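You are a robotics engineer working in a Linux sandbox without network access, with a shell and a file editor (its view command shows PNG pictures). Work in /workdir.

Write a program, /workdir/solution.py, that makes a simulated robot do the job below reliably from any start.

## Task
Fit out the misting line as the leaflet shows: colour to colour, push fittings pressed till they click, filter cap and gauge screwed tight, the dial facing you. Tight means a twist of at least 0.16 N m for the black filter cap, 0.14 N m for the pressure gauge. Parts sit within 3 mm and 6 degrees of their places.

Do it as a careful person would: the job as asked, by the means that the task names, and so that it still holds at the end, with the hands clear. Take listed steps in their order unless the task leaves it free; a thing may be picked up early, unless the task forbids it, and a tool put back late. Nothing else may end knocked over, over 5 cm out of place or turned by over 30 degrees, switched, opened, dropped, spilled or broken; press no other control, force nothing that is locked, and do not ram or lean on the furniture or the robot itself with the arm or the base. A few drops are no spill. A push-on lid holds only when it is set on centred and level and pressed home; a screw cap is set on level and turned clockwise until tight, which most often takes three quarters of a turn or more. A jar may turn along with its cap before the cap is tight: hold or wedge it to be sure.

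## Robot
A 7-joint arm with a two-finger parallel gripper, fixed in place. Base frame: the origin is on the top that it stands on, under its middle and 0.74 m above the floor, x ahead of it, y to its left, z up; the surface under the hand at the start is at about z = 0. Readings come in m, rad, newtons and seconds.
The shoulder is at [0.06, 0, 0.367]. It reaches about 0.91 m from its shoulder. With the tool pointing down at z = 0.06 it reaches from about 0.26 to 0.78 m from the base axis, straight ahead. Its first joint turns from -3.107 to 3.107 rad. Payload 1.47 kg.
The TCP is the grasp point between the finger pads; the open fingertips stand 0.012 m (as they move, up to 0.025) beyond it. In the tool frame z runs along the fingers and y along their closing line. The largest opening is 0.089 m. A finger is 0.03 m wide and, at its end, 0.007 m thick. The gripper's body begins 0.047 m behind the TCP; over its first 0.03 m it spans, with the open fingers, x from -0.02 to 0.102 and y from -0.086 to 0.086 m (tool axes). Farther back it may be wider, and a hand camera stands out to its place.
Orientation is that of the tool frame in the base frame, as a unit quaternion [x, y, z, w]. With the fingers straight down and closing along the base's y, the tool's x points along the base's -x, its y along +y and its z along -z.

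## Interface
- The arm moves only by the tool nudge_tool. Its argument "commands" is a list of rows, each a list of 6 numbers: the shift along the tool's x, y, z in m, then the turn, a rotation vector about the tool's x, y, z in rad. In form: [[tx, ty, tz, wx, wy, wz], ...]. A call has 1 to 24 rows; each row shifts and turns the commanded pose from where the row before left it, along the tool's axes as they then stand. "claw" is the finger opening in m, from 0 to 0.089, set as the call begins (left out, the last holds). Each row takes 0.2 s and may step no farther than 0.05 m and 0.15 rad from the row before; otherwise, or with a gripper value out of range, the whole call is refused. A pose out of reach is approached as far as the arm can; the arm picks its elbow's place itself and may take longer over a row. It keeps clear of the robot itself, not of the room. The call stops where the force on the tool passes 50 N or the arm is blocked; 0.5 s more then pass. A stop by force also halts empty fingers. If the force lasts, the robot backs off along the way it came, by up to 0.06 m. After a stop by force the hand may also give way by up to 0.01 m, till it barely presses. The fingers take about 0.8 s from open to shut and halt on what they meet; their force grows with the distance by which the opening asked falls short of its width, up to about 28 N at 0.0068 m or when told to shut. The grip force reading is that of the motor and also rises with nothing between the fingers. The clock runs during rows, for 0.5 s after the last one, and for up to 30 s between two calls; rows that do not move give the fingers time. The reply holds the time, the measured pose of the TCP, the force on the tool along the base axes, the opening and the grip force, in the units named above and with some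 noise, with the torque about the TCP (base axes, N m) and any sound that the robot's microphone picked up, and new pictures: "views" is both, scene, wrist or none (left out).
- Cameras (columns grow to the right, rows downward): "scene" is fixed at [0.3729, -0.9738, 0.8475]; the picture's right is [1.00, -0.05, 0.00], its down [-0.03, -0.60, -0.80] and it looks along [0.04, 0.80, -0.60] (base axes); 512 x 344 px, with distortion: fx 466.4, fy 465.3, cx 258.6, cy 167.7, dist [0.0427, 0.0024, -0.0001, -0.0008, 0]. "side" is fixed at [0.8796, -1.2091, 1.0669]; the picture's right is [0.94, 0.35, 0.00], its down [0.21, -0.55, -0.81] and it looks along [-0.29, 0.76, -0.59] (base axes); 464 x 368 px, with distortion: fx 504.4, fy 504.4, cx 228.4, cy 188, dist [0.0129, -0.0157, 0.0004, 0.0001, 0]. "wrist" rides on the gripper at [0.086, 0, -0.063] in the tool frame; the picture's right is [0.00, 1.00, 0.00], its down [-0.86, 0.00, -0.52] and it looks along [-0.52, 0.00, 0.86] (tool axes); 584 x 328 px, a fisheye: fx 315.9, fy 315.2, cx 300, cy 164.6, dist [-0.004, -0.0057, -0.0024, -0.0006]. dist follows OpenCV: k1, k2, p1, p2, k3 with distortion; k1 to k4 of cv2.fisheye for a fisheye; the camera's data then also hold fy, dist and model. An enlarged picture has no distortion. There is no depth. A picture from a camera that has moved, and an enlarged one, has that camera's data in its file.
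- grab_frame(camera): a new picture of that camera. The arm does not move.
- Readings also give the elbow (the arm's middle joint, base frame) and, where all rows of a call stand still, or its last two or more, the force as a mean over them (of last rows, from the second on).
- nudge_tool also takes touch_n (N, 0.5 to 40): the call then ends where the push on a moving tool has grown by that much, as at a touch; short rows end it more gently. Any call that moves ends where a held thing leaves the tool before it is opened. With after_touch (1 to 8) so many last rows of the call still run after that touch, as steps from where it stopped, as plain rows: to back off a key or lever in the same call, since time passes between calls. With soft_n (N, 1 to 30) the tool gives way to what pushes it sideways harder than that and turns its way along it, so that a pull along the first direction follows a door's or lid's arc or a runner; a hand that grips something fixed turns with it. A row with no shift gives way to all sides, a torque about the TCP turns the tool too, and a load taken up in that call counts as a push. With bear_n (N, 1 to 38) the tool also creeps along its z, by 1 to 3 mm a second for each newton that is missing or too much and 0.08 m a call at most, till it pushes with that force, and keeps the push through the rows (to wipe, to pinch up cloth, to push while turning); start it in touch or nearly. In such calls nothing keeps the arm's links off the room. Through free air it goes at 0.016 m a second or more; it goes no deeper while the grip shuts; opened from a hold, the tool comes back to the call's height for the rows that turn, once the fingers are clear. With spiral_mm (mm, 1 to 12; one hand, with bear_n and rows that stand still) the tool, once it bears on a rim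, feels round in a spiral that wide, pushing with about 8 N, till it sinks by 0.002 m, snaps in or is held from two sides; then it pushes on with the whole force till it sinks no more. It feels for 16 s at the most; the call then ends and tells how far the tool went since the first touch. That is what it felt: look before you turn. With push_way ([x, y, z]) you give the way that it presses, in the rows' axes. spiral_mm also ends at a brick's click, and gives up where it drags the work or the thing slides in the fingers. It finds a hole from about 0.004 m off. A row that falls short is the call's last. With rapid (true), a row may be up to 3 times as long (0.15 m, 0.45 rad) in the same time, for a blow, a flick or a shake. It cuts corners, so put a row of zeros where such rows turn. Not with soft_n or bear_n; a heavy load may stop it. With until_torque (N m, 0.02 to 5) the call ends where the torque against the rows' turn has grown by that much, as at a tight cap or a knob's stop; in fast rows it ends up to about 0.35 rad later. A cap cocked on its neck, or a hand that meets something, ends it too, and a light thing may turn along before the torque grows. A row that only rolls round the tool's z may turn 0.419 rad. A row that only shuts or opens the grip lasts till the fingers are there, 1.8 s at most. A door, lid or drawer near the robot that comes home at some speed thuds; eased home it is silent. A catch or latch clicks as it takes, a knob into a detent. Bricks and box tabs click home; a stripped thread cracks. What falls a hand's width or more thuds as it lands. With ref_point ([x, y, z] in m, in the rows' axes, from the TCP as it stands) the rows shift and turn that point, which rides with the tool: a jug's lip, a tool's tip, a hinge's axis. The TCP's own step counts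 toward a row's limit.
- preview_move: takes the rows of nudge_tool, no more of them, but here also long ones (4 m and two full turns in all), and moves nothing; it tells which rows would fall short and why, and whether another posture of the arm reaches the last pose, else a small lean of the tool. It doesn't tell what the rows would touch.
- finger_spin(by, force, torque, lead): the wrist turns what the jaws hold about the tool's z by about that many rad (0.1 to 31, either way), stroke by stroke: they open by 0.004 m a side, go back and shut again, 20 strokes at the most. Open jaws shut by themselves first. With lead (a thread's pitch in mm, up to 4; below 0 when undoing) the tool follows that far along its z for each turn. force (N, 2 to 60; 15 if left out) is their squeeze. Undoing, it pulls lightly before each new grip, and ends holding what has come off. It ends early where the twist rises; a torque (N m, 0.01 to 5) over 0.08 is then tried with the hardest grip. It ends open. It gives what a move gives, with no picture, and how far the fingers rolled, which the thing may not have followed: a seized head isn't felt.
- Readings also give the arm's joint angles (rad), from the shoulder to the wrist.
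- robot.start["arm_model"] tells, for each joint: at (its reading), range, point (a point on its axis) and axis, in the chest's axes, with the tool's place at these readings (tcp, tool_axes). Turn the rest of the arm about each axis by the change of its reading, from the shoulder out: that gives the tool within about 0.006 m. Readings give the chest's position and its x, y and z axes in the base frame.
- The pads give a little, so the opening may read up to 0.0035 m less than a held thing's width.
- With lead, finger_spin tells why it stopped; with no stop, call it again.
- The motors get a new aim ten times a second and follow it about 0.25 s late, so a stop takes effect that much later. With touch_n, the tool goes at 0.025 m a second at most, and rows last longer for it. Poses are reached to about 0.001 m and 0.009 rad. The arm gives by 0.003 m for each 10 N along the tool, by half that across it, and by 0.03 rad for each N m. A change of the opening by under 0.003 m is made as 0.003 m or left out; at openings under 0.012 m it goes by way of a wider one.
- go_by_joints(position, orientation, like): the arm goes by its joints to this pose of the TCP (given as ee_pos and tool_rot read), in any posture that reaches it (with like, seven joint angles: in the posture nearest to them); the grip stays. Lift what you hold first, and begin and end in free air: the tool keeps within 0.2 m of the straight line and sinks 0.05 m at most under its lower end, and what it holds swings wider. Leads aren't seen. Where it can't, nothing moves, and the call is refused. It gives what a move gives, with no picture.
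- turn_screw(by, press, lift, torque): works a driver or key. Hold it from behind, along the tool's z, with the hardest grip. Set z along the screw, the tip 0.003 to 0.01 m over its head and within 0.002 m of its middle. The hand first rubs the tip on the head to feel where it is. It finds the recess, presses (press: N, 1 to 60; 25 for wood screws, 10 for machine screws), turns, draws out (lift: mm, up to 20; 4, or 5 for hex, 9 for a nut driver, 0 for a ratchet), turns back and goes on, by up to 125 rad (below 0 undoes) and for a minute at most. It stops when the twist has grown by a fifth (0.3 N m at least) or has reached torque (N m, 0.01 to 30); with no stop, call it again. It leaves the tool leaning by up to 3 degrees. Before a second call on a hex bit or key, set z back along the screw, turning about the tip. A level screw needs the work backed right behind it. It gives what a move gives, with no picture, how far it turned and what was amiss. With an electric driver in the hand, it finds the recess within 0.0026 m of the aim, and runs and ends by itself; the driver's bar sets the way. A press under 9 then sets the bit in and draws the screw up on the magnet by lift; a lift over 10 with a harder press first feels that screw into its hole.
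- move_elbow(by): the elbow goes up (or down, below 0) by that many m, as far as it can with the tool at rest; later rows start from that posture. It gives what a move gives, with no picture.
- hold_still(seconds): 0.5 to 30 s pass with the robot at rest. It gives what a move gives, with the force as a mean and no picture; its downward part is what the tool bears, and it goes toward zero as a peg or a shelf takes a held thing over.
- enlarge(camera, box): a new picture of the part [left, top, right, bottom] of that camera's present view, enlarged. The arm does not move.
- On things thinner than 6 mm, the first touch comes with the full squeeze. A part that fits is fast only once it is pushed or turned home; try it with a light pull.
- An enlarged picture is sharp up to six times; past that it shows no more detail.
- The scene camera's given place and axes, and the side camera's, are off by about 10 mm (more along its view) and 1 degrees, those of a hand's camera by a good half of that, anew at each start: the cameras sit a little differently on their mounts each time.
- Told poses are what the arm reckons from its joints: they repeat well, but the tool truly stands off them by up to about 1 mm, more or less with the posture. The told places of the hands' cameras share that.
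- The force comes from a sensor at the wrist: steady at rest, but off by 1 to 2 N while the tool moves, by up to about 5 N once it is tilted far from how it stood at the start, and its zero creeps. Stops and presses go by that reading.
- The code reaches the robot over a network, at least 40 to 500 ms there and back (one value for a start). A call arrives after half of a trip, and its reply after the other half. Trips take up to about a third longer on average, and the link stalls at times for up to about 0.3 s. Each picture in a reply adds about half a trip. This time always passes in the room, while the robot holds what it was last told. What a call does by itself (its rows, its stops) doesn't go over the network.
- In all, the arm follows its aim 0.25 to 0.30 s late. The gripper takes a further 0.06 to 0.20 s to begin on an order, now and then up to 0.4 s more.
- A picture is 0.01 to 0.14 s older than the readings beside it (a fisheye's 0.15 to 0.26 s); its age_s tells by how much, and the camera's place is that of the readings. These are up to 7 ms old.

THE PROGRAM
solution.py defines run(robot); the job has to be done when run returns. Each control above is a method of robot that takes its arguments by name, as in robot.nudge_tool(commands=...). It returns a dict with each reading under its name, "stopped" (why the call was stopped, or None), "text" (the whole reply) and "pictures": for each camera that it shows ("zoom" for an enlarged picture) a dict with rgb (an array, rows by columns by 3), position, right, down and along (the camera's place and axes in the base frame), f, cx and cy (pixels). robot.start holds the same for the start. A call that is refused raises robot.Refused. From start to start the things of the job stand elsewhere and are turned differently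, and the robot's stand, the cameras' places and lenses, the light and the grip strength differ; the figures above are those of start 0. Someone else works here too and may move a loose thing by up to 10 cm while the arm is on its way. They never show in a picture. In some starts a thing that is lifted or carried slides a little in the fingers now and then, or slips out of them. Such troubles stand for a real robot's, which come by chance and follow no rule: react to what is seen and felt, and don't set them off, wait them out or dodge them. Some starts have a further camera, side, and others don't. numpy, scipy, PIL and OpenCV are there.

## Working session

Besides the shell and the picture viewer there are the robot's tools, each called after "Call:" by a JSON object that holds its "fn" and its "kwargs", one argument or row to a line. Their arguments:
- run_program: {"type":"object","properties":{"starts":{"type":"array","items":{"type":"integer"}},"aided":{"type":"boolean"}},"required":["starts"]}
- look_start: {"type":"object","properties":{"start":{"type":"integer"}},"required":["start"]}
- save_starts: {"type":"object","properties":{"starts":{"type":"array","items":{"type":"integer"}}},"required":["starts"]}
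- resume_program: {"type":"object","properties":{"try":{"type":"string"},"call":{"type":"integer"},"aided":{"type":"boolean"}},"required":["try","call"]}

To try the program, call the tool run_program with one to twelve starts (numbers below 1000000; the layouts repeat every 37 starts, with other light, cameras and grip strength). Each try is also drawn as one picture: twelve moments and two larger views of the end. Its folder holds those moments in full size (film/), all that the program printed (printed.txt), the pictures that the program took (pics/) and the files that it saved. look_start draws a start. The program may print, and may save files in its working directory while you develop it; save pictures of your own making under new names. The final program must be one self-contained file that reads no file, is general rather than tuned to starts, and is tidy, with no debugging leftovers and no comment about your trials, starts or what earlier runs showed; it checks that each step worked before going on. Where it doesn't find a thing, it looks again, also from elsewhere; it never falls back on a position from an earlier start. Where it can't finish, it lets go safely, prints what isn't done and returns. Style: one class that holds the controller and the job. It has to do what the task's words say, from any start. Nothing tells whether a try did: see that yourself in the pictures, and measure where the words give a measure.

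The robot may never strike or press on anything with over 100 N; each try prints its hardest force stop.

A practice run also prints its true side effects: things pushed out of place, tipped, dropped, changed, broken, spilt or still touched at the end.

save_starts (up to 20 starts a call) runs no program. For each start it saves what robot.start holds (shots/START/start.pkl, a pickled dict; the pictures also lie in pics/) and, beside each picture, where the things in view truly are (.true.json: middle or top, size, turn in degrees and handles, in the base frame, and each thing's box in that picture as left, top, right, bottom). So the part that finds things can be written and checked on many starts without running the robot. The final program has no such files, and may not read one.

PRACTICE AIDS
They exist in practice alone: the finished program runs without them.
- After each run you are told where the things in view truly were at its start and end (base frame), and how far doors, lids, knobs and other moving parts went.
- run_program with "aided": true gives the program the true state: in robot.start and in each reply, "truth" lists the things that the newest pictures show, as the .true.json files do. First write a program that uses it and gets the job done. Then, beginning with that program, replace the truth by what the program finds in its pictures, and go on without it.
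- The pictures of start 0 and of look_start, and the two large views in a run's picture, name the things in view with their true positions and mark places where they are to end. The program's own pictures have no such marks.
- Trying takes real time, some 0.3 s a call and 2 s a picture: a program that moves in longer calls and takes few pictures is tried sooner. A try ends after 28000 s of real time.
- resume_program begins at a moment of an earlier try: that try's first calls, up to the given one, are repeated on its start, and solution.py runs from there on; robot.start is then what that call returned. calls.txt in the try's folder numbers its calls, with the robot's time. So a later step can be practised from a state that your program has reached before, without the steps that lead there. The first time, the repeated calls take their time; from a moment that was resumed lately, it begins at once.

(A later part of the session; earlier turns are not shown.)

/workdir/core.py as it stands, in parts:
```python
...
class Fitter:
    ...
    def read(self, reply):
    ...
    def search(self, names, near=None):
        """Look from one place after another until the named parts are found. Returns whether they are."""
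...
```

```bash
cd /workdir && cat src/c_models.py; cat gl.py; cat devrun.py
```

```text
# ---------------------------------------------------------------- the things

PAINTS = ("any", "blue", "yellow", "green", "red", "orange", "brass", "black", "grey", "white")
COLOURS, RISER_LENGTHS = ("blue", "yellow", "green"), (74, 94, 114)
ALONG_X = turn(np.pi / 2 * NORTH)


def riser(c, length):
    top = length - 11
    return [lathe([(0, 0, c), (0, 5, c), (1, 6, c), (13, 6, c), (13, 9, c), (18, 9, c), (19, 8, c), (19, 7, c),
                   (top - 5, 7, c), (top - 4, 8.5, c), (top - 1, 8.5, c), (top, 7.5, c), (top, 5, c),
                   (length - 1, 5, c), (length, 4, c), (length, 0, c)])]


def valve(c):
    k = "black"
    return [lathe([(10, 0, k), (10, 5.3, k), (1.2, 5.3, k), (0, 6.5, k), (0, 10.5, k), (11.5, 10.5, c), (11.5, 11, c),
                   (13.5, 13, c), (26, 13, c), (28, 11, c), (28, 4, k), (36, 4, k), (37, 3, k), (37, 0, k)])]


def nozzle(c):
    w = "white"
    return [lathe([(10, 0, "any"), (10, 4.3, "any"), (1.2, 4.3, c), (0, 5.5, c), (0, 9, c), (16, 9, c), (21, 3, c),
                   (21, 1.5, "any"), (26, 1.5, w), (26, 2, w), (29, 7.5, w), (31, 7.5, w), (31, 0, w)], step=1.5)]


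def port(paint, top):
    return [lathe([(top - 15, 0, "any"), (top - 15, 11.5, paint), (top, 11.5, paint), (top, 7.5, paint),
                   (top - 1.2, 6.3, "any"), (top - 13, 6.3, "any"), (top - 13, 0, "any")], step=1.5)]


SHAPES = {
    "screen": [lathe([(0, 0, "orange"), (0, 14, "orange"), (1, 15, "orange"), (9, 15, "orange"), (9, 14.2, "grey"),
                      (57, 14.2, "orange"), (57, 15, "orange"), (65, 15, "orange"), (66, 14, "orange"),
                      (66, 0, "orange")], step=2.5)],
    "cap": [lathe([(27, 0, "black"), (27, 24, "black"), (0, 24, "black"), (0, 28, "black"), (27.7, 28, "black"),
                   (31, 28, "black"), (32, 27, "black"), (32, 0, "black")], step=3)],
    "gauge": [lathe([(0, 0, "brass"), (0, 5, "brass"), (1, 6, "brass"), (12, 6, "brass"), (12, 8.8, "brass"),
                     (20, 8.8, "brass"), (20, 5, "brass"), (27, 5, "brass"), (27, 0, "brass")], step=1.5),
              lathe([(-9, 0, "white"), (-9, 19.7, "black"), (-7, 22, "black"), (7, 22, "black"), (9, 20, "black"),
                     (9, 0, "black")], shift(0, 0, 48 * MM) @ ALONG_X, 2.5)],
    "knob": [lathe([(12, 0, "any"), (12, 4.8, "any"), (1.2, 4.8, "red"), (0, 6, "red"), (0, 11, "red"),
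                    (13.5, 11, "red"), (13.5, 18.2, "red"), (23, 18.2, "red"), (25, 16, "red"), (25, 0, "red")])],
    "bung": [lathe([(0, 0, "white"), (0, 5, "white"), (1, 6, "white"), (12, 6, "white"), (12, 10, "white"),
                    (13, 11, "white"), (25, 11, "white"), (26, 10, "white"), (26, 0, "white")], step=1.5)],
}
for colour, length in zip(COLOURS, RISER_LENGTHS):
    SHAPES.update({colour + " riser": riser(colour, length), colour + " valve": valve(colour),
                   colour + " nozzle": nozzle(colour)})

# The line's frame: origin on the bench under the blue port, x towards the bung, y towards the leaflet.
BOWL_X, TAP_X, GAUGE_X, BUNG_X, PORT_PITCH, PORT_TOP = -195, -130, -65, 160, 55, 66
PORTS = {"bowl": BOWL_X, "tap": TAP_X, "brass port": GAUGE_X, "blue port": 0, "yellow port": PORT_PITCH,
         "green port": 2 * PORT_PITCH, "grey port": BUNG_X}
SHAPES.update({paint + " port": port(paint, PORT_TOP) for paint in COLOURS + ("brass", "grey")})
SHAPES["tap"] = [lathe([(17, 0, "any"), (17, 15, "brass"), (57, 15, "brass"), (58, 14, "brass"), (58, 4.5, "brass"),
                        (68, 4.5, "brass"), (69, 3.5, "brass"), (69, 0, "brass")], step=1.5)]
SHAPES["bowl"] = [lathe([(12, 0, "any"), (12, 28, "grey"), (63, 28, "grey"), (63, 23.5, "grey"), (75, 23.5, "grey"),
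                         (75, 17.5, "grey"), (73, 15.5, "any"), (22, 15.5, "any"), (22, 0, "any")])]


def rod(x0, x1, radius, paint):
    return lathe([(x0, 0, paint), (x0, radius, paint), (x1, radius, paint), (x1, 0, paint)],
                 shift(0, 0, 32 * MM) @ ALONG_X, 5)


PIPE = [rod(-172, 176, 13.5, "grey"), rod(176, 190, 16, "black"), rod(-257, -222, 9, "brass")]
CLAMPS = [solid for x in (-97, 27.5, 135) for solid in (rod(x - 5, x + 5, 16, "black"),
                                                      block((x - 5, -19, 12), (x + 5, 19, 34), "black"))]
BOARD = [block((-250, -42, 0), (195, 42, 12), step=20)]

# The leaflet's frame: origin at the middle of its foot, y towards its back.
SHEET = turn(-0.47 * EAST)
LEAFLET = [block((-212, -2, 0), (212, 40, 299), frame=SHEET, step=20), block((-212, 40, 0), (212, 195, 70), step=50)]
HOLDER, HOLDER_FLOOR = [block((-70, -28, 0), (150, 28, 22))], 9 * MM
# Kept clear, in the line's frame: the bung's stand past the bowl and the wall behind the leaflet.
SURROUNDS = [block((-357, -57, 0), (-303, -3, 21)), block((-1500, 470, 0), (1500, 600, 1500), step=500)]


def part(x, seat, rest, rim, base, paint, bands, lead=0, snaps=True):
    """A part's place on the line, in mm: its foot when home, when set in by hand and when it meets its base.

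    bands are where it is pinched (low, high, radius, cost); lead is the pitch of its thread, if it has one.
    """
    return SimpleNamespace(seat=shift(x * MM, 0, seat * MM), rest=(rest - seat) * MM, travel=(rim - seat) * MM,
                           base=base, paint=paint, bands=bands, lead=lead * MM, snaps=snaps and not lead)


PARTS = {
    "screen": part(BOWL_X, 22, 22, 75, "bowl", "orange", [(57, 65, 15, 0)], snaps=False),
    "cap": part(BOWL_X, 63, 72, 88, "bowl", "black", [(8, 31, 28.5, 0)], 3),
    "gauge": part(GAUGE_X, 54, 58, PORT_TOP, "brass port", "black", [(48, 48, 22, 0), (12, 20, 8.8, 1)], 1.33),
    "knob": part(TAP_X, 58, 59, 69, "tap", "red", [(13.5, 23, 18.5, 0)]),
    "bung": part(BUNG_X, 54, 55, PORT_TOP, "grey port", "white", [(13, 25, 11.3, 0)]),
}
LINES = [(c, i * PORT_PITCH, n, PORT_TOP - 13 + n) for i, (c, n) in enumerate(zip(COLOURS, RISER_LENGTHS))]
PARTS.update({c + " riser": part(x, top - n, top - n + 1, PORT_TOP, c + " port", c, [(n - 40, n - 17, 7, 0)])
              for c, x, n, top in LINES})
PARTS.update({c + " valve": part(x, top - 11, top - 10, top, c + " riser", c, [(13.5, 26, 13, 0)])
              for c, x, n, top in LINES})
PARTS.update({c + " nozzle": part(x, top + 17, top + 19, top + 26, c + " valve", c, [(0, 16, 9, 0)])
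              for c, x, n, top in LINES})


def middle_of(name):
    return SHAPES[name][-1].bounds.mean(0)


def length_of(name):
    return SHAPES[name][-1].bounds[1, 2]


def centre_of(name, frame):
    return carry(frame, length_of(name) / 2 * UP)


def top_of(name, frame):
    return carry(frame, length_of(name) * UP)


def lowest(name, frame):
    return carry(frame, hull_points(SHAPES[name]))[:, 2].min()


def rest_slopes(name):
    """The angles of a turned part's axis over the floor when it lies on a flank."""
    section = SHAPES[name][0].section
    corners = section[ConvexHull(section).vertices]
    slopes = {0.0}
    for first, last in zip(corners, np.roll(corners, -1, 0)):
        run = (last - first) * np.sign(last - first)[0]
        feet = sorted(([first, last] - np.array([length_of(name) / 2, 0])) @ unit(run))
        if run[0] > 5 * MM and min(first[1], last[1]) > 0 and feet[0] < 3 * MM and feet[1] > -3 * MM:
            slopes.add(round(bearing(run), 1) and bearing(run))
    return slopes


@lru_cache(None)
def rest_poses(name):
    """The ways in which a part can rest on the bench, with its middle over the origin."""
    slopes = [0] if name == "gauge" else rest_slopes(name)
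    turns = [aimed(heading(angle) + np.tan(slope) * UP, UP)
             for slope in slopes for angle in spaced(0, 2 * np.pi, 0.011 / length_of(name))]
    if name == "gauge":
        turns += [rot @ turn(np.pi * UP) for rot in turns]
    else:
        turns += [np.eye(4)] + ([] if name == "screen" else [turn(np.pi * EAST)])
    frames = [rot @ shift(-middle_of(name)) for rot in turns]
    frames = [shift(0, 0, -lowest(name, frame)) @ frame for frame in frames]
    return frames + ([shift(0, 0, HOLDER_FLOOR)] if "riser" in name else [])


def in_holder(name, frame):
    return "riser" in name and frame[2, 2] > 0.9 and frame[2, 3] > HOLDER_FLOOR / 2


TILTS = np.array(list(itertools.product(np.linspace(-0.42, 0.42, 13), np.linspace(-0.42, 0.42, 13), [0])))


def settled(name, frame, steps):
    """The pose that a part takes when it is let down, from a rest pose, onto the bench and low boxes on it."""
    def lifts(frames):
        points = carry_each(frames, hull_points(SHAPES[name])[::3])
        ground = [step.bounds[1, 2] * (distance([step], points * [1, 1, 0] + MM * UP, MM) < 0) for step in steps]
        return (np.max(ground, axis=0) - points[..., 2]).max(1)

    if in_holder(name, frame) or lifts(frame[None])[0] < MM:
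        return frame
    frames = np.array([about(centre_of(name, frame), tilt) @ frame for tilt in TILTS])
    heights = lifts(frames)
    best = np.argmin(heights + 2 * MM * np.linalg.norm(TILTS, axis=1))
    return shift(0, 0, heights[best]) @ frames[best]


"""compact view of the gauge's screwing: gl.py run start"""
import sys,re,ast
L=open('runs/%s_start%s/log.txt'%(sys.argv[1].zfill(3),sys.argv[2])).read()
L=L[L.index('> fit gauge'):]; L=L[:L.find('> fit knob')].split('\n')
out='';small=0
for l in L:
    if l.startswith('> screw_in'): print(out); out='\nGO '
    elif l.startswith(('> loosen','> push','> press')): out+=' |'+l.split()[1][:4].upper()
    elif l.startswith(('DIAL','! fasten')): out+=' <'+l+'>'
    elif 'nudge' in l and out.startswith('\nGO') and 'PRES' not in out:
        o=ast.literal_eval(re.search(r'\{.*?\}',l).group(0)); s=o['sum']; z=float(re.search(r'\} \[(.*?)\]',l).group(1).split()[2]); op=float(re.search(r'op (\S+)',l).group(1))*1000
        F=[ast.literal_eval(x) for x in re.search(r'F (\[.*?\]) (\[.*?\])',l).groups()]
        st='!' if 'stopped' in l else ''
        if o.get('claw')==0: out+=' g%d'%op
        elif o.get('claw'): out+=' o'
        elif abs(s[5])>45: out+=' r%d%s'%(round(s[5]*.0573),st)+('(f%d)'%F[0][2] if op<50 and abs(F[0][2])>3 else '')
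        elif abs(s[5])>13: out+='.'
        elif abs(s[2]+4)<.05: out+=' L%s%.0f'%(st,z)
        elif abs(s[2])>.5 and op<50 and 'PUSH' in out[-30:]: out+=' z%.0f'%z
print(out)
"""dev wrapper: logging, checkpoints"""
import sys,time,pickle,os,traceback,glob,json
sys.path.insert(0,'/workdir')
import core as C, numpy as np, cv2
from viz import draw
np.set_printoptions(precision=4,suppress=True,linewidth=200)
NAMES={'filter screen':'screen','black filter cap':'cap','pressure gauge':'gauge','red tap knob':'knob','white bung':'bung'}
for c in C.COLOURS: NAMES.update({c+' riser':c+' riser',c+' check valve':c+' valve',c+' mist nozzle':c+' nozzle'})
LOG=open('log.txt','w',buffering=1)
T0=time.time()
def log(*a): print(*a,file=LOG)
SKIP=('stopped','text','clock','ee_pos','tool_rot','wrist_force','ft_torque','opening','gripper_force','joint angles','elbow',"joints allow a turn about the tool's z of",'chest position','chest axes','truth','pictures','arm_model','mean force')
class Proxy:
    def __init__(s,robot,n=0): s.r=robot; s.start=robot.start; s.Refused=robot.Refused; s.n=n; s.truth={}; s.real=0; s.last=robot.start
    def __getattr__(s,k):
        f=getattr(s.r,k)
        def call(**a):
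            t=time.time()
            try: r=f(**a)
            except s.Refused as e: log('   REFUSED',k,e,np.array(a.get('like',0)).round(2)); raise
            s.real+=time.time()-t; s.n+=1
            for x in r.get('truth',[]) or []: s.truth[NAMES.get(x['name'],x['name'])]=x
            if k in('enlarge','grab_frame'): log('  #%d %s %s'%(s.n,k,a.get('box','')))
            else:
                s.last=r
                o={q:v for q,v in a.items() if q not in('commands','position','orientation','like')}
                if 'like' in a: o['q']=r['joint angles']; o['dq']=float(abs(np.array(a['like'])-r['joint angles']).max().round(2))
                if 'commands' in a: o['sum']=(np.sum(a['commands'],0)*1000).round(1).tolist()
                if 'commands' in a and (abs(o['sum'][5])>100 or any(q.startswith('out of') for q in r)): o['j']=np.round(r['joint angles'],2).tolist(); o['allow']=r.get("joints allow a turn about the tool's z of")
                if k=='nudge_tool' and len(a['commands'])==3 and r['opening']<0.001: o['z']=(C.Rotation.from_quat(r['tool_rot']).as_matrix()[:2,2]*1000).round().astype(int).tolist()
                log('  #%d t%.0f %s'%(s.n,r['clock'],k[:5]),o,(np.array(r['ee_pos'])*1000).round(1),'F',r.get('mean force',r['wrist_force']),r['ft_torque'],'op',r['opening'],r['stopped'] or '',{q:v for q,v in r.items() if q not in SKIP and not q.startswith('stop')} or '')
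            return r
        return call
_best=C.best_fit
CUR=[None]; COUNT=[0]
def best_fit(shape,guesses,view,screens,*a,**k):
    f=_best(shape,guesses,view,screens,*a,**k); me=CUR[0]
    name=next((n for n,s in C.SHAPES.items() if s is shape),None) or '?'
    log('    fit',name,'m%.2f s%.2f'%(f.merit,f.support),(f.frame[:3,3]*1000).round(1),f.frame[:3,2].round(3))
    if f.merit>0.4 or len(guesses)<15:
        COUNT[0]+=1
        cv2.imwrite('fit_%04d_%03d_%s.jpg'%(me.robot.n,COUNT[0],name.replace(' ','_')),draw(view,C.placed(shape,f.frame),screens))
    return f
C.best_fit=best_fit
def traced(cls,names):
    for n in names:
        if not hasattr(cls,n): continue
        def mk(n,f):
            def g(s,*a,**k):
                t=time.time(); r0=s.robot.real
                log('>',n,*[x for x in a if isinstance(x,(str,float,int))])
                try: return f(s,*a,**k)
                except RuntimeError as e: log('!',n,e); raise
                finally:
                    d=time.time()-t
                    if d>3: log('<',n,'%.1fs (robot %.1fs)'%(d,s.robot.real-r0))
            return g
        setattr(cls,n,mk(n,getattr(cls,n)))
def save(f,tag):
    d={k:v for k,v in vars(f).items() if k not in('robot',)}
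    pickle.dump((f.robot.n,d),open('ck_%s.pkl'%tag.replace(' ','_'),'wb')); log('CHECKPOINT',tag,f.robot.n)
DEFAULTS=dict(lean=0.0,doubted=None,mishaps=0,tried_grasps=[],wound=False,dial_allowance=0.0,stroke=0,allowed=(6.3,-6.3))
def make(robot,ck=None):
    if ck is None: f=C.Fitter(Proxy(robot))
    else:
        n,d=pickle.load(open(ck,'rb')); f=C.Fitter.__new__(C.Fitter); vars(f).update(DEFAULTS); vars(f).update(d); f.note_line(f.line); f.robot=Proxy(robot,n)
        if 'ee_pos' in robot.start: f.read(robot.start)
    CUR[0]=f; return f
def errors(f):
    out=[]
    for n,fr in f.places.items():
        if n in f.robot.truth:
            c=C.carry(fr,[0,0,C.length_of(n)/2]); out.append('%s %s'%(n,((c-f.robot.truth[n]['centre'])*1000).round(0).astype(int)))
    return '; '.join(out)
def full(robot,ck=None,first=None,last=None):
    traced(C.Fitter,'survey calibrate search scan identify look_at travel route examine fetch pick put_down present inspect sight_base layovers set_in push press hover grip regrip face_dial screw_in fasten withdraw sight_dial loosen sweep found_on_base'.split())
    f=make(robot,ck); fit=C.Fitter.persist; push=C.Fitter.push
    def push2(s,*a):
        r=push(s,*a)
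        if s.held: log('= in %.1f'%(1000*(C.PARTS[s.held.name].travel-s.proud(s.held.name))),s.held.name,a[0])
        return r
    C.Fitter.push=push2
    def fit2(s,stage,name,n):
        if stage.__name__=='set_aside':
            if name=='cap': save(s,'aside')
            log('> fit aside',name); return fit(s,stage,name,n)
        log('> fit',name)
        if name=='screen': log('line',s.line[:3,3],np.degrees(C.bearing(s.line[:3,0])),'missing',[n for n in C.PARTS if n not in s.places],errors(s))
        if not ck or name!=first: save(s,name)
        ok=fit(s,stage,name,n); log('RESULT',name,ok); return ok and name!=last
    C.Fitter.persist=fit2
    try:
        if ck:
            left=list(C.PARTS); left=left[left.index(first):]
            while left and f.persist(f.advance,left[0],12): left.pop(0)
            f.withdraw()
            print('LEFT',left[:1])
        else: f.work()
    except Exception: log(traceback.format_exc()); print(traceback.format_exc()[-400:]); save(f,'crash')
    print('real %.0f robot %.0f calls %d'%(time.time()-T0,f.robot.real,f.robot.n))
_insp=C.Fitter.inspect
def touch(h):
    lo,hi,r,_=C.PARTS[h.name].bands[0]; p=C.carry(h.frame,np.array([[0,0,lo],[0,0,hi]])*1e-3)
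    return ' '.join('(x%.1f d%.1f)'%(1000*q[0],1000*(C.finger_tip(h.width)-q[2])) for q in p)+(' ENDS' if abs(h.frame[1,2])>.7 else '')
def inspect(s):
    a=touch(s.held); b=s.held.frame; r=_insp(s); t=C.twist(C.inverse(b)@s.held.frame)
    log('HELD',s.held.name,a,'->',touch(s.held),'moved %.1f mm %.2f rad'%(1000*np.linalg.norm(t[:3]),np.linalg.norm(t[3:])),'down',(-s.tool[2,:3]).round(2),'op',s.opening)
    return r
C.Fitter.inspect=inspect
```

```bash
cd /workdir && python3 gl.py 39 539; echo; python3 gl.py 39 133; echo; python3 gl.py 39 172; echo; python3 gl.py 39 65;  cat dev_solution.py; cat sm.py
```

```text
 |PUSH

GO  o |LOOS o r90 g18 L!121 r-11 L126 r-50 |PUSH z124 z124 z124 z124 r90(f-3) o r-180 g18 r115 r115 r43(f-3) o r-180 g18 r115 r68 o r-180 g18 r115 r68 o r-180 g18 r115 r58 o r-180 g18 r115 r68! o r-180 g18................ o |PRES |PUSH <! fasten its dial doesn't face the front>

GO  o |LOOS o r90 g18 L!117 r-11! L!117 r-23! L!117 r-34! L!117 r-46! L!117 r-57! L!117 r-69! L!117 r-80 L!117 r-92 L!117 r-31 L!118 o r180 g18 r-115(f-6) L!118 r-57 L!119 o r180 g18 r-115(f-4) L!118 r-65(f-3) L!119 o r180 g18 r-115 L!120 r-65 L!120 o r180 g18 r-115(f-5) L!120 r-57(f-4) L!121 o r180 g18 r-115 L!121 r-74 L127 r8 |PUSH z122 z122 z122 z123 r90(f-3) o g18 r115 r115 r43 o r-180 g18 r115 r69 o r-180 g18 r115 r68 o r-180 g18 r115 r58 o r-180 g18 r115 r68 o r-180 g18........... o |PRES |PUSH <! fasten its dial doesn't face the front>

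GO  o |LOOS o r90 g18 L!117 r-11! L!117 r-23! L!117 r-34! L!117 r-46! L!117 r-57! L!117 r-69(f-3) L!117 r-80(f-3) L!118 r-57(f-4) L!118 o r180 g18 r-103(f-4) L!118 r-77 L!119 o r180 g18 r-115(f-6) L!119 r-65 L!120 o r180 g18 r-115 L!120 r-57(f-6) L!120 o r180 g18 r-115 L!120 r-65(f-4) L!120 o r179 g18 r-115 L!121 r-65 L126 r5 |PUSH z122 z122 z122 z123 r90(f-3) o g18 r115 r115 r43 o r-180 g18 r115 r68 o r-180 g18 r115 r68 o r-180 g18 r115 r58 o r-180 g18 r115 r68!.. o r-180 g18.......... o |PRES |PUSH <! fasten its dial doesn't face the front>

GO  o |LOOS o r90 g18 L!116 r-11(f-3) L!116 r-23 L!117 r-34 L!117 r-46(f-4) L!117 r-57 L!117 r-35(f-4) L!117 o r180 g18 r-80(f-5) L!118 r-91 L!119 o r180 g18 r-103(f-4) L!119 r-76(f-4) L!120 o r180 g18 r-115(f-4) L!119 r-65(f-4) L!120 o r180 g18 r-115(f-3) L!120 r-65 L!120 o r180 g18 r-115(f-5) L!120 r-57 L126 r-9 |PUSH z123 z123 z122 z121 z121 z121 |LOOS o r180 g18 L125. |PUSH z121 z121 z121 z121 r90 o r-180 g18 r115 r115 r53 o r-180 g18 r115 r68 o r-180 g18 r115 r68 o r-180 g18 r115 r58 o r-180 g18 r115 r68!..... o r-180 g18.......... o |PRES |PUSH <! fasten its dial doesn't face the front>

GO  o |LOOS o r270 g18 L!117 r-11! L!117 r-23! L!117 r-34! L!117 r-46! L!117 r-57! L!117 r-69 L!117 r-80 L!117 r-92(f-3) L!118 r-85(f-3) L!118 o r180 g18 r-115 L!119 r-115(f-4) L!119 o r180 g18 r-115(f-4) L!119 r-65 L!120 o r180 g18 r-115(f-4) L!120 r-65 L!120 o r180 g18 r-115 L!121 r-57 L126 r-3 |PUSH z125 z124 z123 z122 z122 z122 r90 o g18 r115 r115 r63 o r-180 g18 r115 r65 o r-180 g18 r115 r65 o r-180 g18 r115 r65 o r-180 g18 r115 r68!.............. o |PRES |PUSH <! fasten its dial doesn't face the front>

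GO  o |LOOS o r270 g18 L!116 r-11! L!116 r-23! L!116 r-34! L!116 r-46! L!116 r-57! L!116 r-69! L!116 r-80 L!117 r-92 L!117 r-103(f-3) L!118 r-49(f-3) L!118 o r180 g18 r-115(f-4) L!119 r-92(f-3) L!119 o r180 g18 r-115(f-3) L!120 r-66(f-4) L!120 o r180 g18 r-115(f-3) L!121 r-65(f-4) L!121 o r180 g18 r-115(f-6) L!121 r-57(f-7) L!121 o r180 g18 r-115 L126 r108 |PUSH z120 z120 z120 z120 r90(f-3) o r-180 g18 r115 r115 r63 o r-180 g18 r115 r58 o r-181 g18 r115 r68 o r-180 g18 r115 r68 o r-180 g18 r115 r68!................ o |PRES |PUSH <! fasten its dial doesn't face the front>

GO  o |LOOS o r270 g18 L!116 r-11! L!116 r-23! L!116 r-34! L!116 r-46! L!116 r-57! L!116 r-69! L!116 r-80 L!117 r-92 L!117 r-103 L!118 r-50 L!118 o r180 g18 r-115(f-3) L!118 r-92 L!119 o r180 g18 r-115(f-3) L!119 r-65(f-4) L!120 o r180 g18 r-115(f-4) L!119 r-57(f-4) L!120 o r180 g18 r-115(f-5) L!121 r-65 L!121 o r180 g18 r-115 L126 r107 |PUSH z122 z122 z122 z122 r90 o r-180 g18 r115 r115 r64 o r-180 g18 r115 r58 o r-180 g18 r115 r68 o r-180 g18 r115 r68 o r-180 g18 r115 r68!.............. o |PRES |PUSH <! fasten its dial doesn't face the front>

GO  o |LOOS o r270 g18 L!118 r-11! L!118 r-23! L!118 r-34! L!118 r-46! L!118 r-57! L!118 r-69(f-3) L!118 r-80(f-3) L!118 r-92(f-4) L!118 r-86(f-3) L!119 o r180 g18 r-115(f-5) L!118 r-92(f-3) L!119 o r180 g18 r-115(f-4) L!120 r-65(f-3) L!120 o r180 g18 r-115(f-4) L!120 r-65 L!120 o r180 g18 r-115(f-6) L!121 r-66 L126. |PUSH z121 z121 z121 z121 r90(f-4) o g18 r115 r115 r64(f-4) o r-180 g18 r115 r59 o r-180 g18 r115 r68 o r-180 g18 r115 r68 o r-180 g18 r115 r68!................. o |PRES |PUSH

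 |PUSH

GO  o |LOOS o r90 g18 L!120 r-11 L125 r-33 |PUSH z120 z120 z120 z120 r90(f-5) o r-180 g18 r115 r78 o r-180 g18 r115 r65 o r-180 g18 r115 r65 o r-180 g18 r115 r65 o r-180 g18 r115 r65 o r-180 g18 r115!............... o |PRES |PUSH

 |PUSH

GO  o |LOOS o r270 g18 L!121 r-11 L126 r-115 r-38 |PUSH z125 z125 z124 z122 z121 z121 r90 o r-180 g18 r115 r115 r53 o r-180 g18 r115 r58 o r-180 g18 r115 r68 o r-180 g18 r115 r68 o r-180 g18 r115 r68!.............. o |PRES |PUSH

 |PUSH

GO  o |LOOS o r89 g17 L!122 r-11 L128 r-33 |PUSH z126 z126 z125 z124 z122 z122 r90(f-3) o r-181 g17 r115 r66 o r-180 g17 r115 r65 o r-180 g17 r115 r65 o r-180 g17 r115 r65 o <! fasten the hand has no room to turn>

GO  o |LOOS o r90 g17 L!119 r-11 L!119 r-23(f-4) L!119 r-34(f-3) L!119 r-46 L!120 r-57(f-3) L!120 r-31(f-3) L!120 o r180 g17 r-80 L!120 r-92(f-4) L!121 r-11(f-3) L!121 o r180 g17 r-115 L!121 r-68(f-4) L!121 o r180 g17 r-115 L!122 r-66(f-4) L!122 o r180 g17 r-115 L127 r54 |PUSH z126 z126 z125 z124 z122 z122 r90(f-4) o r-180 g17 r115 r66 o r-180 g17 r115 r65 o r-180 g17 r115 r65 o r-180 g17 r115 r66 o r-180 g17 r115 r66 o r-180 g17 r115!............... o |PRES |PUSH
import sys; sys.path.insert(0,'/workdir')
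from devrun import *
def run(robot): full(robot)
"""summary of a run: sm.py run [starts]"""
import sys,glob,re
for p in sorted(glob.glob('/workdir/runs/%s_start*/log.txt'%sys.argv[1].zfill(3))):
    s=p.split('start')[1].split('/')[0]
    if len(sys.argv)>2 and s not in sys.argv[2:]: continue
    out=[];last=None;cur=''
    for l in open(p):
        l=l.strip()
        if l.startswith('> fit '): cur=l[6:]; ev=[]; out.append((cur,ev))
        elif not out: continue
        elif l.startswith('! '):
            m=l.split(' ',2)[2]
            if m!=last: ev.append('!'+m[:28])
            last=m; continue
        elif re.match(r'> (pick|put_down|sweep|search|loosen|found_on_base)',l): ev.append(l.split()[1][:4])
        elif 'spiral_mm' in l: ev.append('spi')
        elif re.match('> push (19|27)',l): ev.append('p'+l[7:9])
        elif 'thud' in l: ev.append('THUD')
        elif 'crack' in l: ev.append('CRACK')
        elif l.startswith('RESULT') and 'False' in l: ev.append('FAILED')
        if l.startswith('>'): last=None
    print(s,'; '.join('%s: %s'%(c,' '.join(e)) for c,e in out if e not in(['pick'],[])))
```

```bash
cd /workdir && grep -h "^HELD\|slipped" runs/039_start*/log.txt | awk '{print}' | grep -v "moved 0\.[0-9] mm" | head -60
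```

```text
HELD gauge (x-11.0 d4.5) (x-11.0 d4.5) -> (x-10.3 d4.0) (x-10.3 d4.0) moved 1.0 mm 0.01 rad down [-0.72  0.01  0.69] op 0.044
HELD green riser (x-0.0 d-1.5) (x-0.0 d21.5) -> (x-0.6 d-2.7) (x-0.4 d20.3) moved 1.6 mm 0.01 rad down [-0. -0.  1.] op 0.0163
HELD blue nozzle (x15.9 d5.9) (x-0.1 d6.0) -> (x14.8 d5.9) (x-1.2 d6.0) moved 1.1 mm 0.01 rad down [1.   0.   0.01] op 0.0177
HELD screen (x-9.0 d0.7) (x-7.0 d8.4) -> (x-9.7 d1.0) (x-7.7 d8.8) moved 1.0 mm 0.01 rad down [-0.26 -0.    0.97] op 0.0296
HELD screen (x-9.7 d1.0) (x-7.7 d8.8) -> (x-10.2 d-0.3) (x-8.0 d7.4) moved 1.9 mm 0.02 rad down [-0.26 -0.01  0.97] op 0.0296
HELD gauge (x11.6 d5.2) (x11.6 d5.2) -> (x11.9 d5.0) (x11.9 d5.0) moved 2.0 mm 0.04 rad down [-0.86 -0.    0.5 ] op 0.044
HELD blue riser (x0.0 d-1.5) (x0.0 d21.5) -> (x-1.4 d-1.6) (x-1.1 d21.4) moved 1.9 mm 0.02 rad down [-0. -0.  1.] op 0.0164
HELD blue riser (x-1.4 d-1.6) (x-1.1 d21.4) -> (x-1.9 d-1.5) (x-1.1 d21.5) moved 1.1 mm 0.02 rad down [-0.02 -0.01  1.  ] op 0.016
HELD yellow riser (x-0.0 d-1.5) (x-0.0 d21.5) -> (x-1.3 d-2.2) (x-1.2 d20.8) moved 1.8 mm 0.01 rad down [ 0. -0.  1.] op 0.0164
HELD green riser (x-0.0 d-1.5) (x-0.0 d21.5) -> (x-0.2 d-2.3) (x-0.2 d20.7) moved 1.3 mm 0.01 rad down [0.   0.01 1.  ] op 0.0164
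HELD yellow valve (x1.9 d2.8) (x-8.9 d9.0) -> (x2.4 d5.4) (x-8.7 d11.2) moved 3.1 mm 0.04 rad down [ 0.87 -0.01  0.5 ] op 0.0256
HELD green valve (x-3.2 d3.8) (x-12.0 d12.6) -> (x-2.5 d4.6) (x-11.4 d13.4) moved 1.0 mm 0.00 rad down [ 0.71 -0.    0.71] op 0.0256
HELD blue nozzle (x16.0 d6.0) (x-0.0 d6.0) -> (x15.9 d7.1) (x-0.1 d7.0) moved 1.2 mm 0.01 rad down [ 1.   -0.01  0.  ] op 0.0176
HELD yellow nozzle (x15.0 d6.0) (x-1.0 d6.1) -> (x13.7 d5.4) (x-2.3 d5.2) moved 1.5 mm 0.01 rad down [ 1. -0. -0.] op 0.018
HELD cap (x0.0 d-1.1) (x0.0 d21.9) -> (x-1.2 d-0.5) (x-1.2 d22.5) moved 1.4 mm 0.01 rad down [-0.  0.  1.] op 0.0548
HELD bung (x17.0 d8.0) (x5.0 d8.0) -> (x16.1 d7.0) (x4.1 d7.2) moved 1.5 mm 0.01 rad down [-0.01 -0.    1.  ] op 0.0215
HELD screen (x-13.8 d1.7) (x-8.2 d7.3) -> (x-14.9 d1.5) (x-9.3 d7.2) moved 1.2 mm 0.01 rad down [-0.71  0.    0.71] op 0.0299
HELD cap (x9.8 d3.4) (x-1.7 d23.3) -> (x8.7 d3.1) (x-2.7 d23.0) moved 1.1 mm 0.01 rad down [ 0.5  -0.    0.87] op 0.0553
HELD screen (x-9.0 d0.7) (x-7.0 d8.4) -> (x-10.3 d0.1) (x-8.1 d7.8) moved 2.1 mm 0.02 rad down [-0.26 -0.    0.97] op 0.0296
HELD screen (x-10.3 d0.1) (x-8.1 d7.8) -> (x-9.6 d0.5) (x-7.6 d8.2) moved 1.5 mm 0.01 rad down [-0.27  0.01  0.96] op 0.0296
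HELD gauge (x10.5 d4.5) (x10.5 d4.5) -> (x10.4 d4.3) (x10.4 d4.3) moved 3.5 mm 0.07 rad down [ 0.   -0.01  1.  ] op 0.044
HELD gauge (x-11.0 d6.0) (x-11.0 d6.0) -> (x-12.0 d4.7) (x-12.0 d4.7) moved 1.3 mm 0.03 rad down [-0.51 -0.05  0.86] op 0.0444
HELD bung (x-0.0 d0.0) (x-0.0 d12.0) -> (x1.0 d-0.1) (x0.9 d11.9) moved 1.1 mm 0.01 rad down [ 0. -0.  1.] op 0.022
HELD blue riser (x-0.0 d-1.5) (x-0.0 d21.5) -> (x-1.5 d-2.4) (x-0.9 d20.6) moved 2.5 mm 0.02 rad down [-0.01  0.    1.  ] op 0.0164
HELD yellow riser (x0.0 d-1.5) (x0.0 d21.5) -> (x-0.9 d-2.1) (x-0.8 d20.9) moved 1.4 mm 0.01 rad down [0.01 0.   1.  ] op 0.0164
HELD green riser (x0.0 d-1.5) (x0.0 d21.5) -> (x-1.2 d-1.4) (x-1.3 d21.6) moved 1.4 mm 0.01 rad down [0.01 0.   1.  ] op 0.016
! travel it has slipped out of the fingers
! present it has slipped out of the fingers
! set_in it has slipped out of the fingers
HELD green valve (x-1.4 d2.9) (x9.4 d9.1) -> (x-2.8 d2.3) (x8.0 d8.5) moved 1.6 mm 0.01 rad down [ 0.5  -0.    0.87] op 0.026
HELD blue nozzle (x16.0 d6.0) (x-0.0 d6.0) -> (x14.8 d6.1) (x-1.2 d6.1) moved 1.2 mm 0.00 rad down [ 0. -0.  1.] op 0.018
HELD screen (x13.8 d1.7) (x8.2 d7.3) -> (x15.1 d4.3) (x9.5 d10.0) moved 2.5 mm 0.01 rad down [0.71 0.   0.71] op 0.0299
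HELD gauge (x-8.0 d6.0) (x-8.0 d6.0) -> (x-9.0 d6.0) (x-9.0 d6.0) moved 1.3 mm 0.01 rad down [-0.52  0.01  0.86] op 0.0439
HELD knob (x1.2 d3.5) (x-1.2 d12.7) -> (x0.7 d5.3) (x-1.8 d14.5) moved 1.9 mm 0.00 rad down [ 0.26 -0.    0.97] op 0.0356
```

```bash
cd /workdir && python3 - <<'P'
import re,ast
L=open('runs/039_start539/log.txt').read()
L=L[L.index('> fit gauge'):]; L=L[:L.find('> fit knob')].split('\n')
go=0;show=0
for i,l in enumerate(L):
    if l.startswith('> screw_in'): go+=1
    if l.startswith('> push 7') and go in (1,2,5,6,8):
        print('--- GO',go)
        for m in L[i-5:i+14]:
            if 'nudge' in m:
                o=ast.literal_eval(re.search(r'\{.*?\}',m).group(0))
                print('  ',o['sum'],o.get('claw',''),re.sub(r'\s+',' ',m[m.index('}')+1:])[:120])
            elif m.startswith('>'): print(m)
P
```

```text
--- GO 1
   [0.0, 0.0, -0.0, 0.0, 0.0, -200.0]   [281.6 48.5 121.8] F [0.37, -0.12, -0.16] [0.04, 0.06, -0.01] op 0.018 
   [-0.0, -0.0, -4.0, 0.0, 0.0, 0.0]   [281.3 48.3 125.6] F [0.5, 0.0, -0.4] [0.01, 0.08, -0.01] op 0.018 
   [0.0, 0.0, 0.0, 0.0, 0.0, -864.1]   [281.3 48. 126.3] F [0.36, -0.18, -0.23] [0.02, 0.06, -0.01] op 0.018 
   [0.0, 0.0, 0.0, 0.0, 0.0, 0.0]   [281.2 48. 126.3] F [0.37, -0.05, -0.35] [0.01, 0.05, -0.01] op 0.018 
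> push 7 0.012
   [-0.0, -0.0, 12.0, 0.0, 0.0, 0.0]   [281.4 47.8 124.5] F [0.6, 0.1, -0.2] [0.02, 0.11, -0.02] op 0.018 stopped in row 3: the force on the tool changed by a
   [-0.0, 0.0, 1.0, 0.0, 0.0, 0.0]   [281.5 47.8 124.5] F [-0.29, -0.08, 4.04] [0.05, 0.1, -0.01] op 0.018 
   [0.1, -0.1, 1.0, 0.0, 0.0, 0.0]   [281.6 47.8 124.4] F [-1.03, -0.08, 7.79] [0.02, 0.09, -0.02] op 0.018 
   [0.0, 0.0, 0.0, 0.0, 0.0, 0.0]   [281.6 47.9 124.4] F [-0.97, 0.05, 7.69] [0.02, 0.08, -0.02] op 0.018 
   [0.1, -0.1, -2.3, 0.0, 0.0, 0.0]   [280.9 47.9 124.5] F [1.27, 0.27, 0.51] [0.03, 0.06, -0.01] op 0.018 
   [0.0, 0.0, 0.3, 0.0, 0.0, 1570.8]   [281.3 48.1 124.2] F [0.8, 0.11, -3.26] [-0.02, 0.06, -0.02] op 0.018 
> regrip gauge 1
   [0.0, 0.0, 0.0, 0.0, 0.0, 0.0] 0.058  [281. 48.2 124.6] F [0.52, -0.05, -0.57] [0.01, 0.1, -0.01] op 0.058 
   [0.0, 0.0, 0.0, 0.0, 0.0, -3141.6]   [281.7 48. 124.9] F [0.6, 0.1, 0.4] [0.0, 0.1, -0.01] op 0.058 
> grip gauge
   [0.1, 0.0, 4.4, 0.0, 0.0, 0.0]   [280.3 47.6 120.4] F [0.3, 0.0, 0.5] [0.01, 0.06, 0.0] op 0.058 
--- GO 2
   [0.0, 0.0, -0.3, 0.0, 0.0, -1285.4]   [281.4 48.4 122.7] F [0.45, -0.15, 0.24] [0.01, 0.13, -0.01] op 0.018 
   [-0.0, -0.0, -4.0, 0.0, 0.0, 0.0]   [281.4 48.5 126.6] F [0.7, 0.2, -0.3] [-0.01, 0.11, -0.01] op 0.018 
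   [0.0, 0.0, 0.0, 0.0, 0.0, 145.4]   [281.1 48.6 126.1] F [0.55, -0.19, -0.16] [0.02, 0.09, -0.03] op 0.018 
   [0.0, 0.0, 0.0, 0.0, 0.0, 0.0]   [281.3 48.6 126.2] F [0.6, -0.12, -0.22] [0.02, 0.08, -0.03] op 0.018 
> push 7 0.012
   [0.0, 0.0, 12.0, 0.0, 0.0, 0.0]   [281.5 48.4 122. ] F [0.4, -0.5, 1.2] [-0.01, 0.05, -0.02] op 0.018 stopped in row 5: the force on the tool changed by 
   [0.0, 0.1, 1.0, 0.0, 0.0, 0.0]   [281.5 48.5 122. ] F [-0.58, -0.09, 5.46] [-0.04, 0.04, -0.02] op 0.018 
   [-0.1, 0.1, 1.0, 0.0, 0.0, 0.0]   [281.5 48.5 122. ] F [-1.56, -0.05, 9.94] [-0.09, 0.06, -0.01] op 0.018 
   [0.0, 0.0, 0.0, 0.0, 0.0, 0.0]   [281.5 48.5 122. ] F [-1.52, -0.05, 9.91] [-0.11, 0.03, -0.02] op 0.018 
   [-0.2, 0.1, -2.8, 0.0, 0.0, 0.0]   [281.5 48.6 122.6] F [0.45, -0.03, -0.17] [0.02, 0.09, -0.01] op 0.018 
   [0.0, 0.0, 0.3, 0.0, 0.0, 1570.8]   [281.7 48.4 121.7] F [2.22, -0.62, -3.22] [0.0, 0.1, -0.02] op 0.018 
> regrip gauge 1
   [0.0, 0.0, 0.0, 0.0, 0.0, 0.0] 0.058  [281.6 48.2 121.6] F [0.67, 0.18, 0.5] [-0.01, 0.08, -0.02] op 0.0576 
   [0.0, 0.0, 0.0, 0.0, 0.0, 0.0]   [281.7 48.2 121.6] F [0.61, 0.14, 0.42] [0.0, 0.08, -0.02] op 0.0576 
> grip gauge
   [0.1, -0.1, 0.5, 0.0, 0.0, 0.0]   [281.7 48.2 121.6] F [0.6, 0.2, 0.5] [-0.01, 0.08, -0.01] op 0.0576 
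--- GO 5
   [0.0, 0.0, -0.2, 0.0, 0.0, -997.9]   [280.9 48.9 121.9] F [-0.31, -0.1, 0.1] [-0.06, 0.11, -0.02] op 0.018 
   [0.0, -0.0, -4.0, 0.0, 0.0, 0.0]   [280.9 48.8 125.7] F [0.0, 0.1, -0.3] [-0.09, 0.11, -0.01] op 0.018 
   [0.0, 0.0, 0.0, 0.0, 0.0, -60.7]   [280.9 48.7 126.4] F [-0.22, 0.12, -0.61] [-0.05, 0.07, -0.02] op 0.018 
   [0.0, 0.0, 0.0, 0.0, 0.0, 0.0]   [280.8 48.7 126.4] F [0.2, 0.37, -0.54] [-0.03, 0.07, -0.02] op 0.018 
> push 7 0.012
   [-0.0, 0.0, 12.0, 0.0, 0.0, 0.0]   [281. 48.6 124.6] F [0.3, 0.3, -0.4] [-0.03, 0.08, -0.02] op 0.018 stopped in row 3: the force on the tool changed by a
   [0.0, -0.0, 1.0, 0.0, 0.0, 0.0]   [281. 48.6 124.5] F [0.34, 0.22, -0.32] [-0.03, 0.08, -0.02] op 0.018 
   [0.0, 0.0, 1.0, 0.0, 0.0, 0.0]   [281.2 48.8 123.2] F [0.4, 0.26, -0.35] [-0.05, 0.07, -0.01] op 0.018 
   [0.0, 0.0, 1.0, 0.0, 0.0, 0.0]   [280.8 48.4 121.5] F [0.43, -0.5, -2.58] [-0.06, 0.11, 0.01] op 0.018 
   [0.1, 0.1, 1.0, 0.0, 0.0, 0.0]   [280.8 48.4 121.5] F [-1.99, -0.45, 0.82] [-0.08, 0.08, -0.02] op 0.018 
   [-0.2, 0.3, 1.0, 0.0, 0.0, 0.0]   [280.8 48.4 121.5] F [-2.98, -0.51, 5.0] [-0.09, 0.05, -0.02] op 0.018 
   [-0.4, 0.3, 1.0, 0.0, 0.0, 0.0]   [280.8 48.4 121.5] F [-1.98, -0.55, 8.26] [-0.09, 0.11, -0.01] op 0.018 
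   [0.0, 0.0, 0.0, 0.0, 0.0, 0.0]   [280.8 48.4 121.5] F [-1.98, -0.55, 8.22] [-0.09, 0.12, -0.02] op 0.018 
   [-0.0, 0.1, -2.5, 0.0, 0.0, 0.0]   [280.8 48.4 121.5] F [-0.11, 0.07, 0.26] [-0.06, 0.1, 0.0] op 0.018 
   [0.0, 0.0, 0.3, 0.0, 0.0, 1570.8]   [281.7 48.8 121.1] F [3.49, 0.41, -1.09] [-0.02, 0.09, -0.01] op 0.018 
> regrip gauge 1
--- GO 6
   [0.0, 0.0, -0.4, 0.0, 0.0, -2000.0]   [281.9 48.4 121.5] F [-1.05, 0.87, -0.66] [-0.01, 0.16, -0.02] op 0.018 
   [-0.0, 0.0, -4.0, 0.0, 0.0, 0.0]   [281.4 48.2 126. ] F [-0.3, 1.9, -1.2] [0.06, 0.1, -0.01] op 0.018 
   [0.0, 0.0, 0.0, 0.0, 0.0, 1884.2]   [281.6 47.8 125.6] F [0.46, 0.2, -0.66] [-0.03, 0.05, -0.02] op 0.018 
   [0.0, 0.0, 0.0, 0.0, 0.0, 0.0]   [281.7 47.8 125.6] F [0.38, 0.19, -0.68] [-0.02, 0.06, -0.02] op 0.018 
> push 7 0.012
   [0.0, 0.0, 12.0, 0.0, 0.0, 0.0]   [281.9 47.9 120.2] F [0.7, 0.3, 0.5] [0.0, 0.09, -0.01] op 0.018 stopped in row 5: the force on the tool changed by as 
   [-0.0, 0.0, 1.0, 0.0, 0.0, 0.0]   [281.9 47.9 120.2] F [-0.01, 0.23, 3.65] [-0.02, 0.06, 0.0] op 0.018 
   [0.1, -0.0, 1.0, 0.0, 0.0, 0.0]   [281.9 47.9 120.2] F [-0.56, 0.25, 6.71] [-0.03, 0.08, 0.0] op 0.018 
   [0.0, 0.0, 0.0, 0.0, 0.0, 0.0]   [281.9 47.9 120.2] F [-0.61, 0.22, 6.97] [-0.03, 0.09, 0.0] op 0.018 
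   [0.1, -0.1, -2.1, 0.0, 0.0, 0.0]   [281.9 47.9 120.2] F [0.57, 0.27, 0.4] [-0.01, 0.09, -0.01] op 0.018 
   [0.0, 0.0, 0.3, 0.0, 0.0, 1570.8]   [281.1 47.7 120.4] F [-2.31, -0.68, -3.05] [-0.02, 0.12, 0.0] op 0.018 
> regrip gauge 1
   [0.0, 0.0, 0.0, 0.0, 0.0, 0.0] 0.058  [281.9 48. 120.4] F [-0.11, -0.07, -0.73] [-0.01, 0.07, -0.01] op 0.0584 
   [0.0, 0.0, 0.0, 0.0, 0.0, -3139.7]   [282.3 48.1 121. ] F [0.6, 0.1, -0.2] [-0.01, 0.08, -0.01] op 0.0584 
> grip gauge
   [0.2, 0.3, 0.2, 0.0, 0.0, 0.0]   [281.9 47.8 120.8] F [0.7, 0.0, -0.2] [0.0, 0.1, -0.01] op 0.0584 
--- GO 8
   [0.0, 0.0, -0.2, 0.0, 0.0, -1152.8]   [281.6 48.2 121.8] F [-0.11, -0.07, -0.22] [0.05, 0.02, -0.03] op 0.018 
   [-0.0, -0.0, -4.0, 0.0, 0.0, 0.0]   [281.5 48. 125.7] F [0.1, 0.0, -0.3] [0.05, 0.05, -0.02] op 0.018 
   [0.0, 0.0, 0.0, 0.0, 0.0, 30.5]   [281.5 47.9 125.5] F [0.03, -0.09, -0.15] [0.04, -0.01, -0.01] op 0.018 
   [0.0, 0.0, 0.0, 0.0, 0.0, 0.0]   [281.5 47.9 125.5] F [0.09, -0.18, -0.15] [0.03, -0.01, -0.02] op 0.018 
> push 7 0.012
   [0.1, 0.0, 12.0, 0.0, 0.0, 0.0]   [281.7 47.9 121. ] F [0.1, -0.2, 0.6] [0.01, 0.0, -0.03] op 0.018 stopped in row 5: the force on the tool changed by as
   [0.0, 0.0, 1.0, 0.0, 0.0, 0.0]   [281.7 47.9 121. ] F [-0.71, -0.15, 4.59] [0.03, 0.01, -0.02] op 0.018 
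   [-0.1, 0.1, 1.0, 0.0, 0.0, 0.0]   [281.7 47.9 121. ] F [-1.59, -0.29, 8.71] [0.01, 0.03, -0.03] op 0.018 
   [0.0, 0.0, 0.0, 0.0, 0.0, 0.0]   [281.7 47.9 121. ] F [-1.57, -0.25, 8.62] [0.01, 0.03, -0.02] op 0.018 
   [-0.2, 0.1, -2.5, 0.0, 0.0, 0.0]   [281.7 47.9 121. ] F [-0.05, -0.23, 0.54] [0.04, 0.02, -0.02] op 0.018 
   [0.0, 0.0, 0.3, 0.0, 0.0, 1570.8]   [281.4 47.9 120.9] F [1.0, 1.46, -4.56] [-0.03, -0.05, -0.02] op 0.018 
> regrip gauge 1
   [0.0, 0.0, 0.0, 0.0, 0.0, 0.0] 0.058  [281.4 47.9 120.9] F [0.25, 0.02, 0.23] [0.02, 0.02, -0.03] op 0.058 
   [0.0, 0.0, 0.0, 0.0, 0.0, 0.0]   [281.3 47.9 120.9] F [0.32, -0.16, 0.33] [0.03, 0.04, -0.02] op 0.058 
> grip gauge
   [-0.1, -0.1, 0.2, 0.0, 0.0, 0.0]   [281.4 47.9 120.9] F [0.3, -0.2, 0.4] [0.05, 0.04, -0.03] op 0.058 
```

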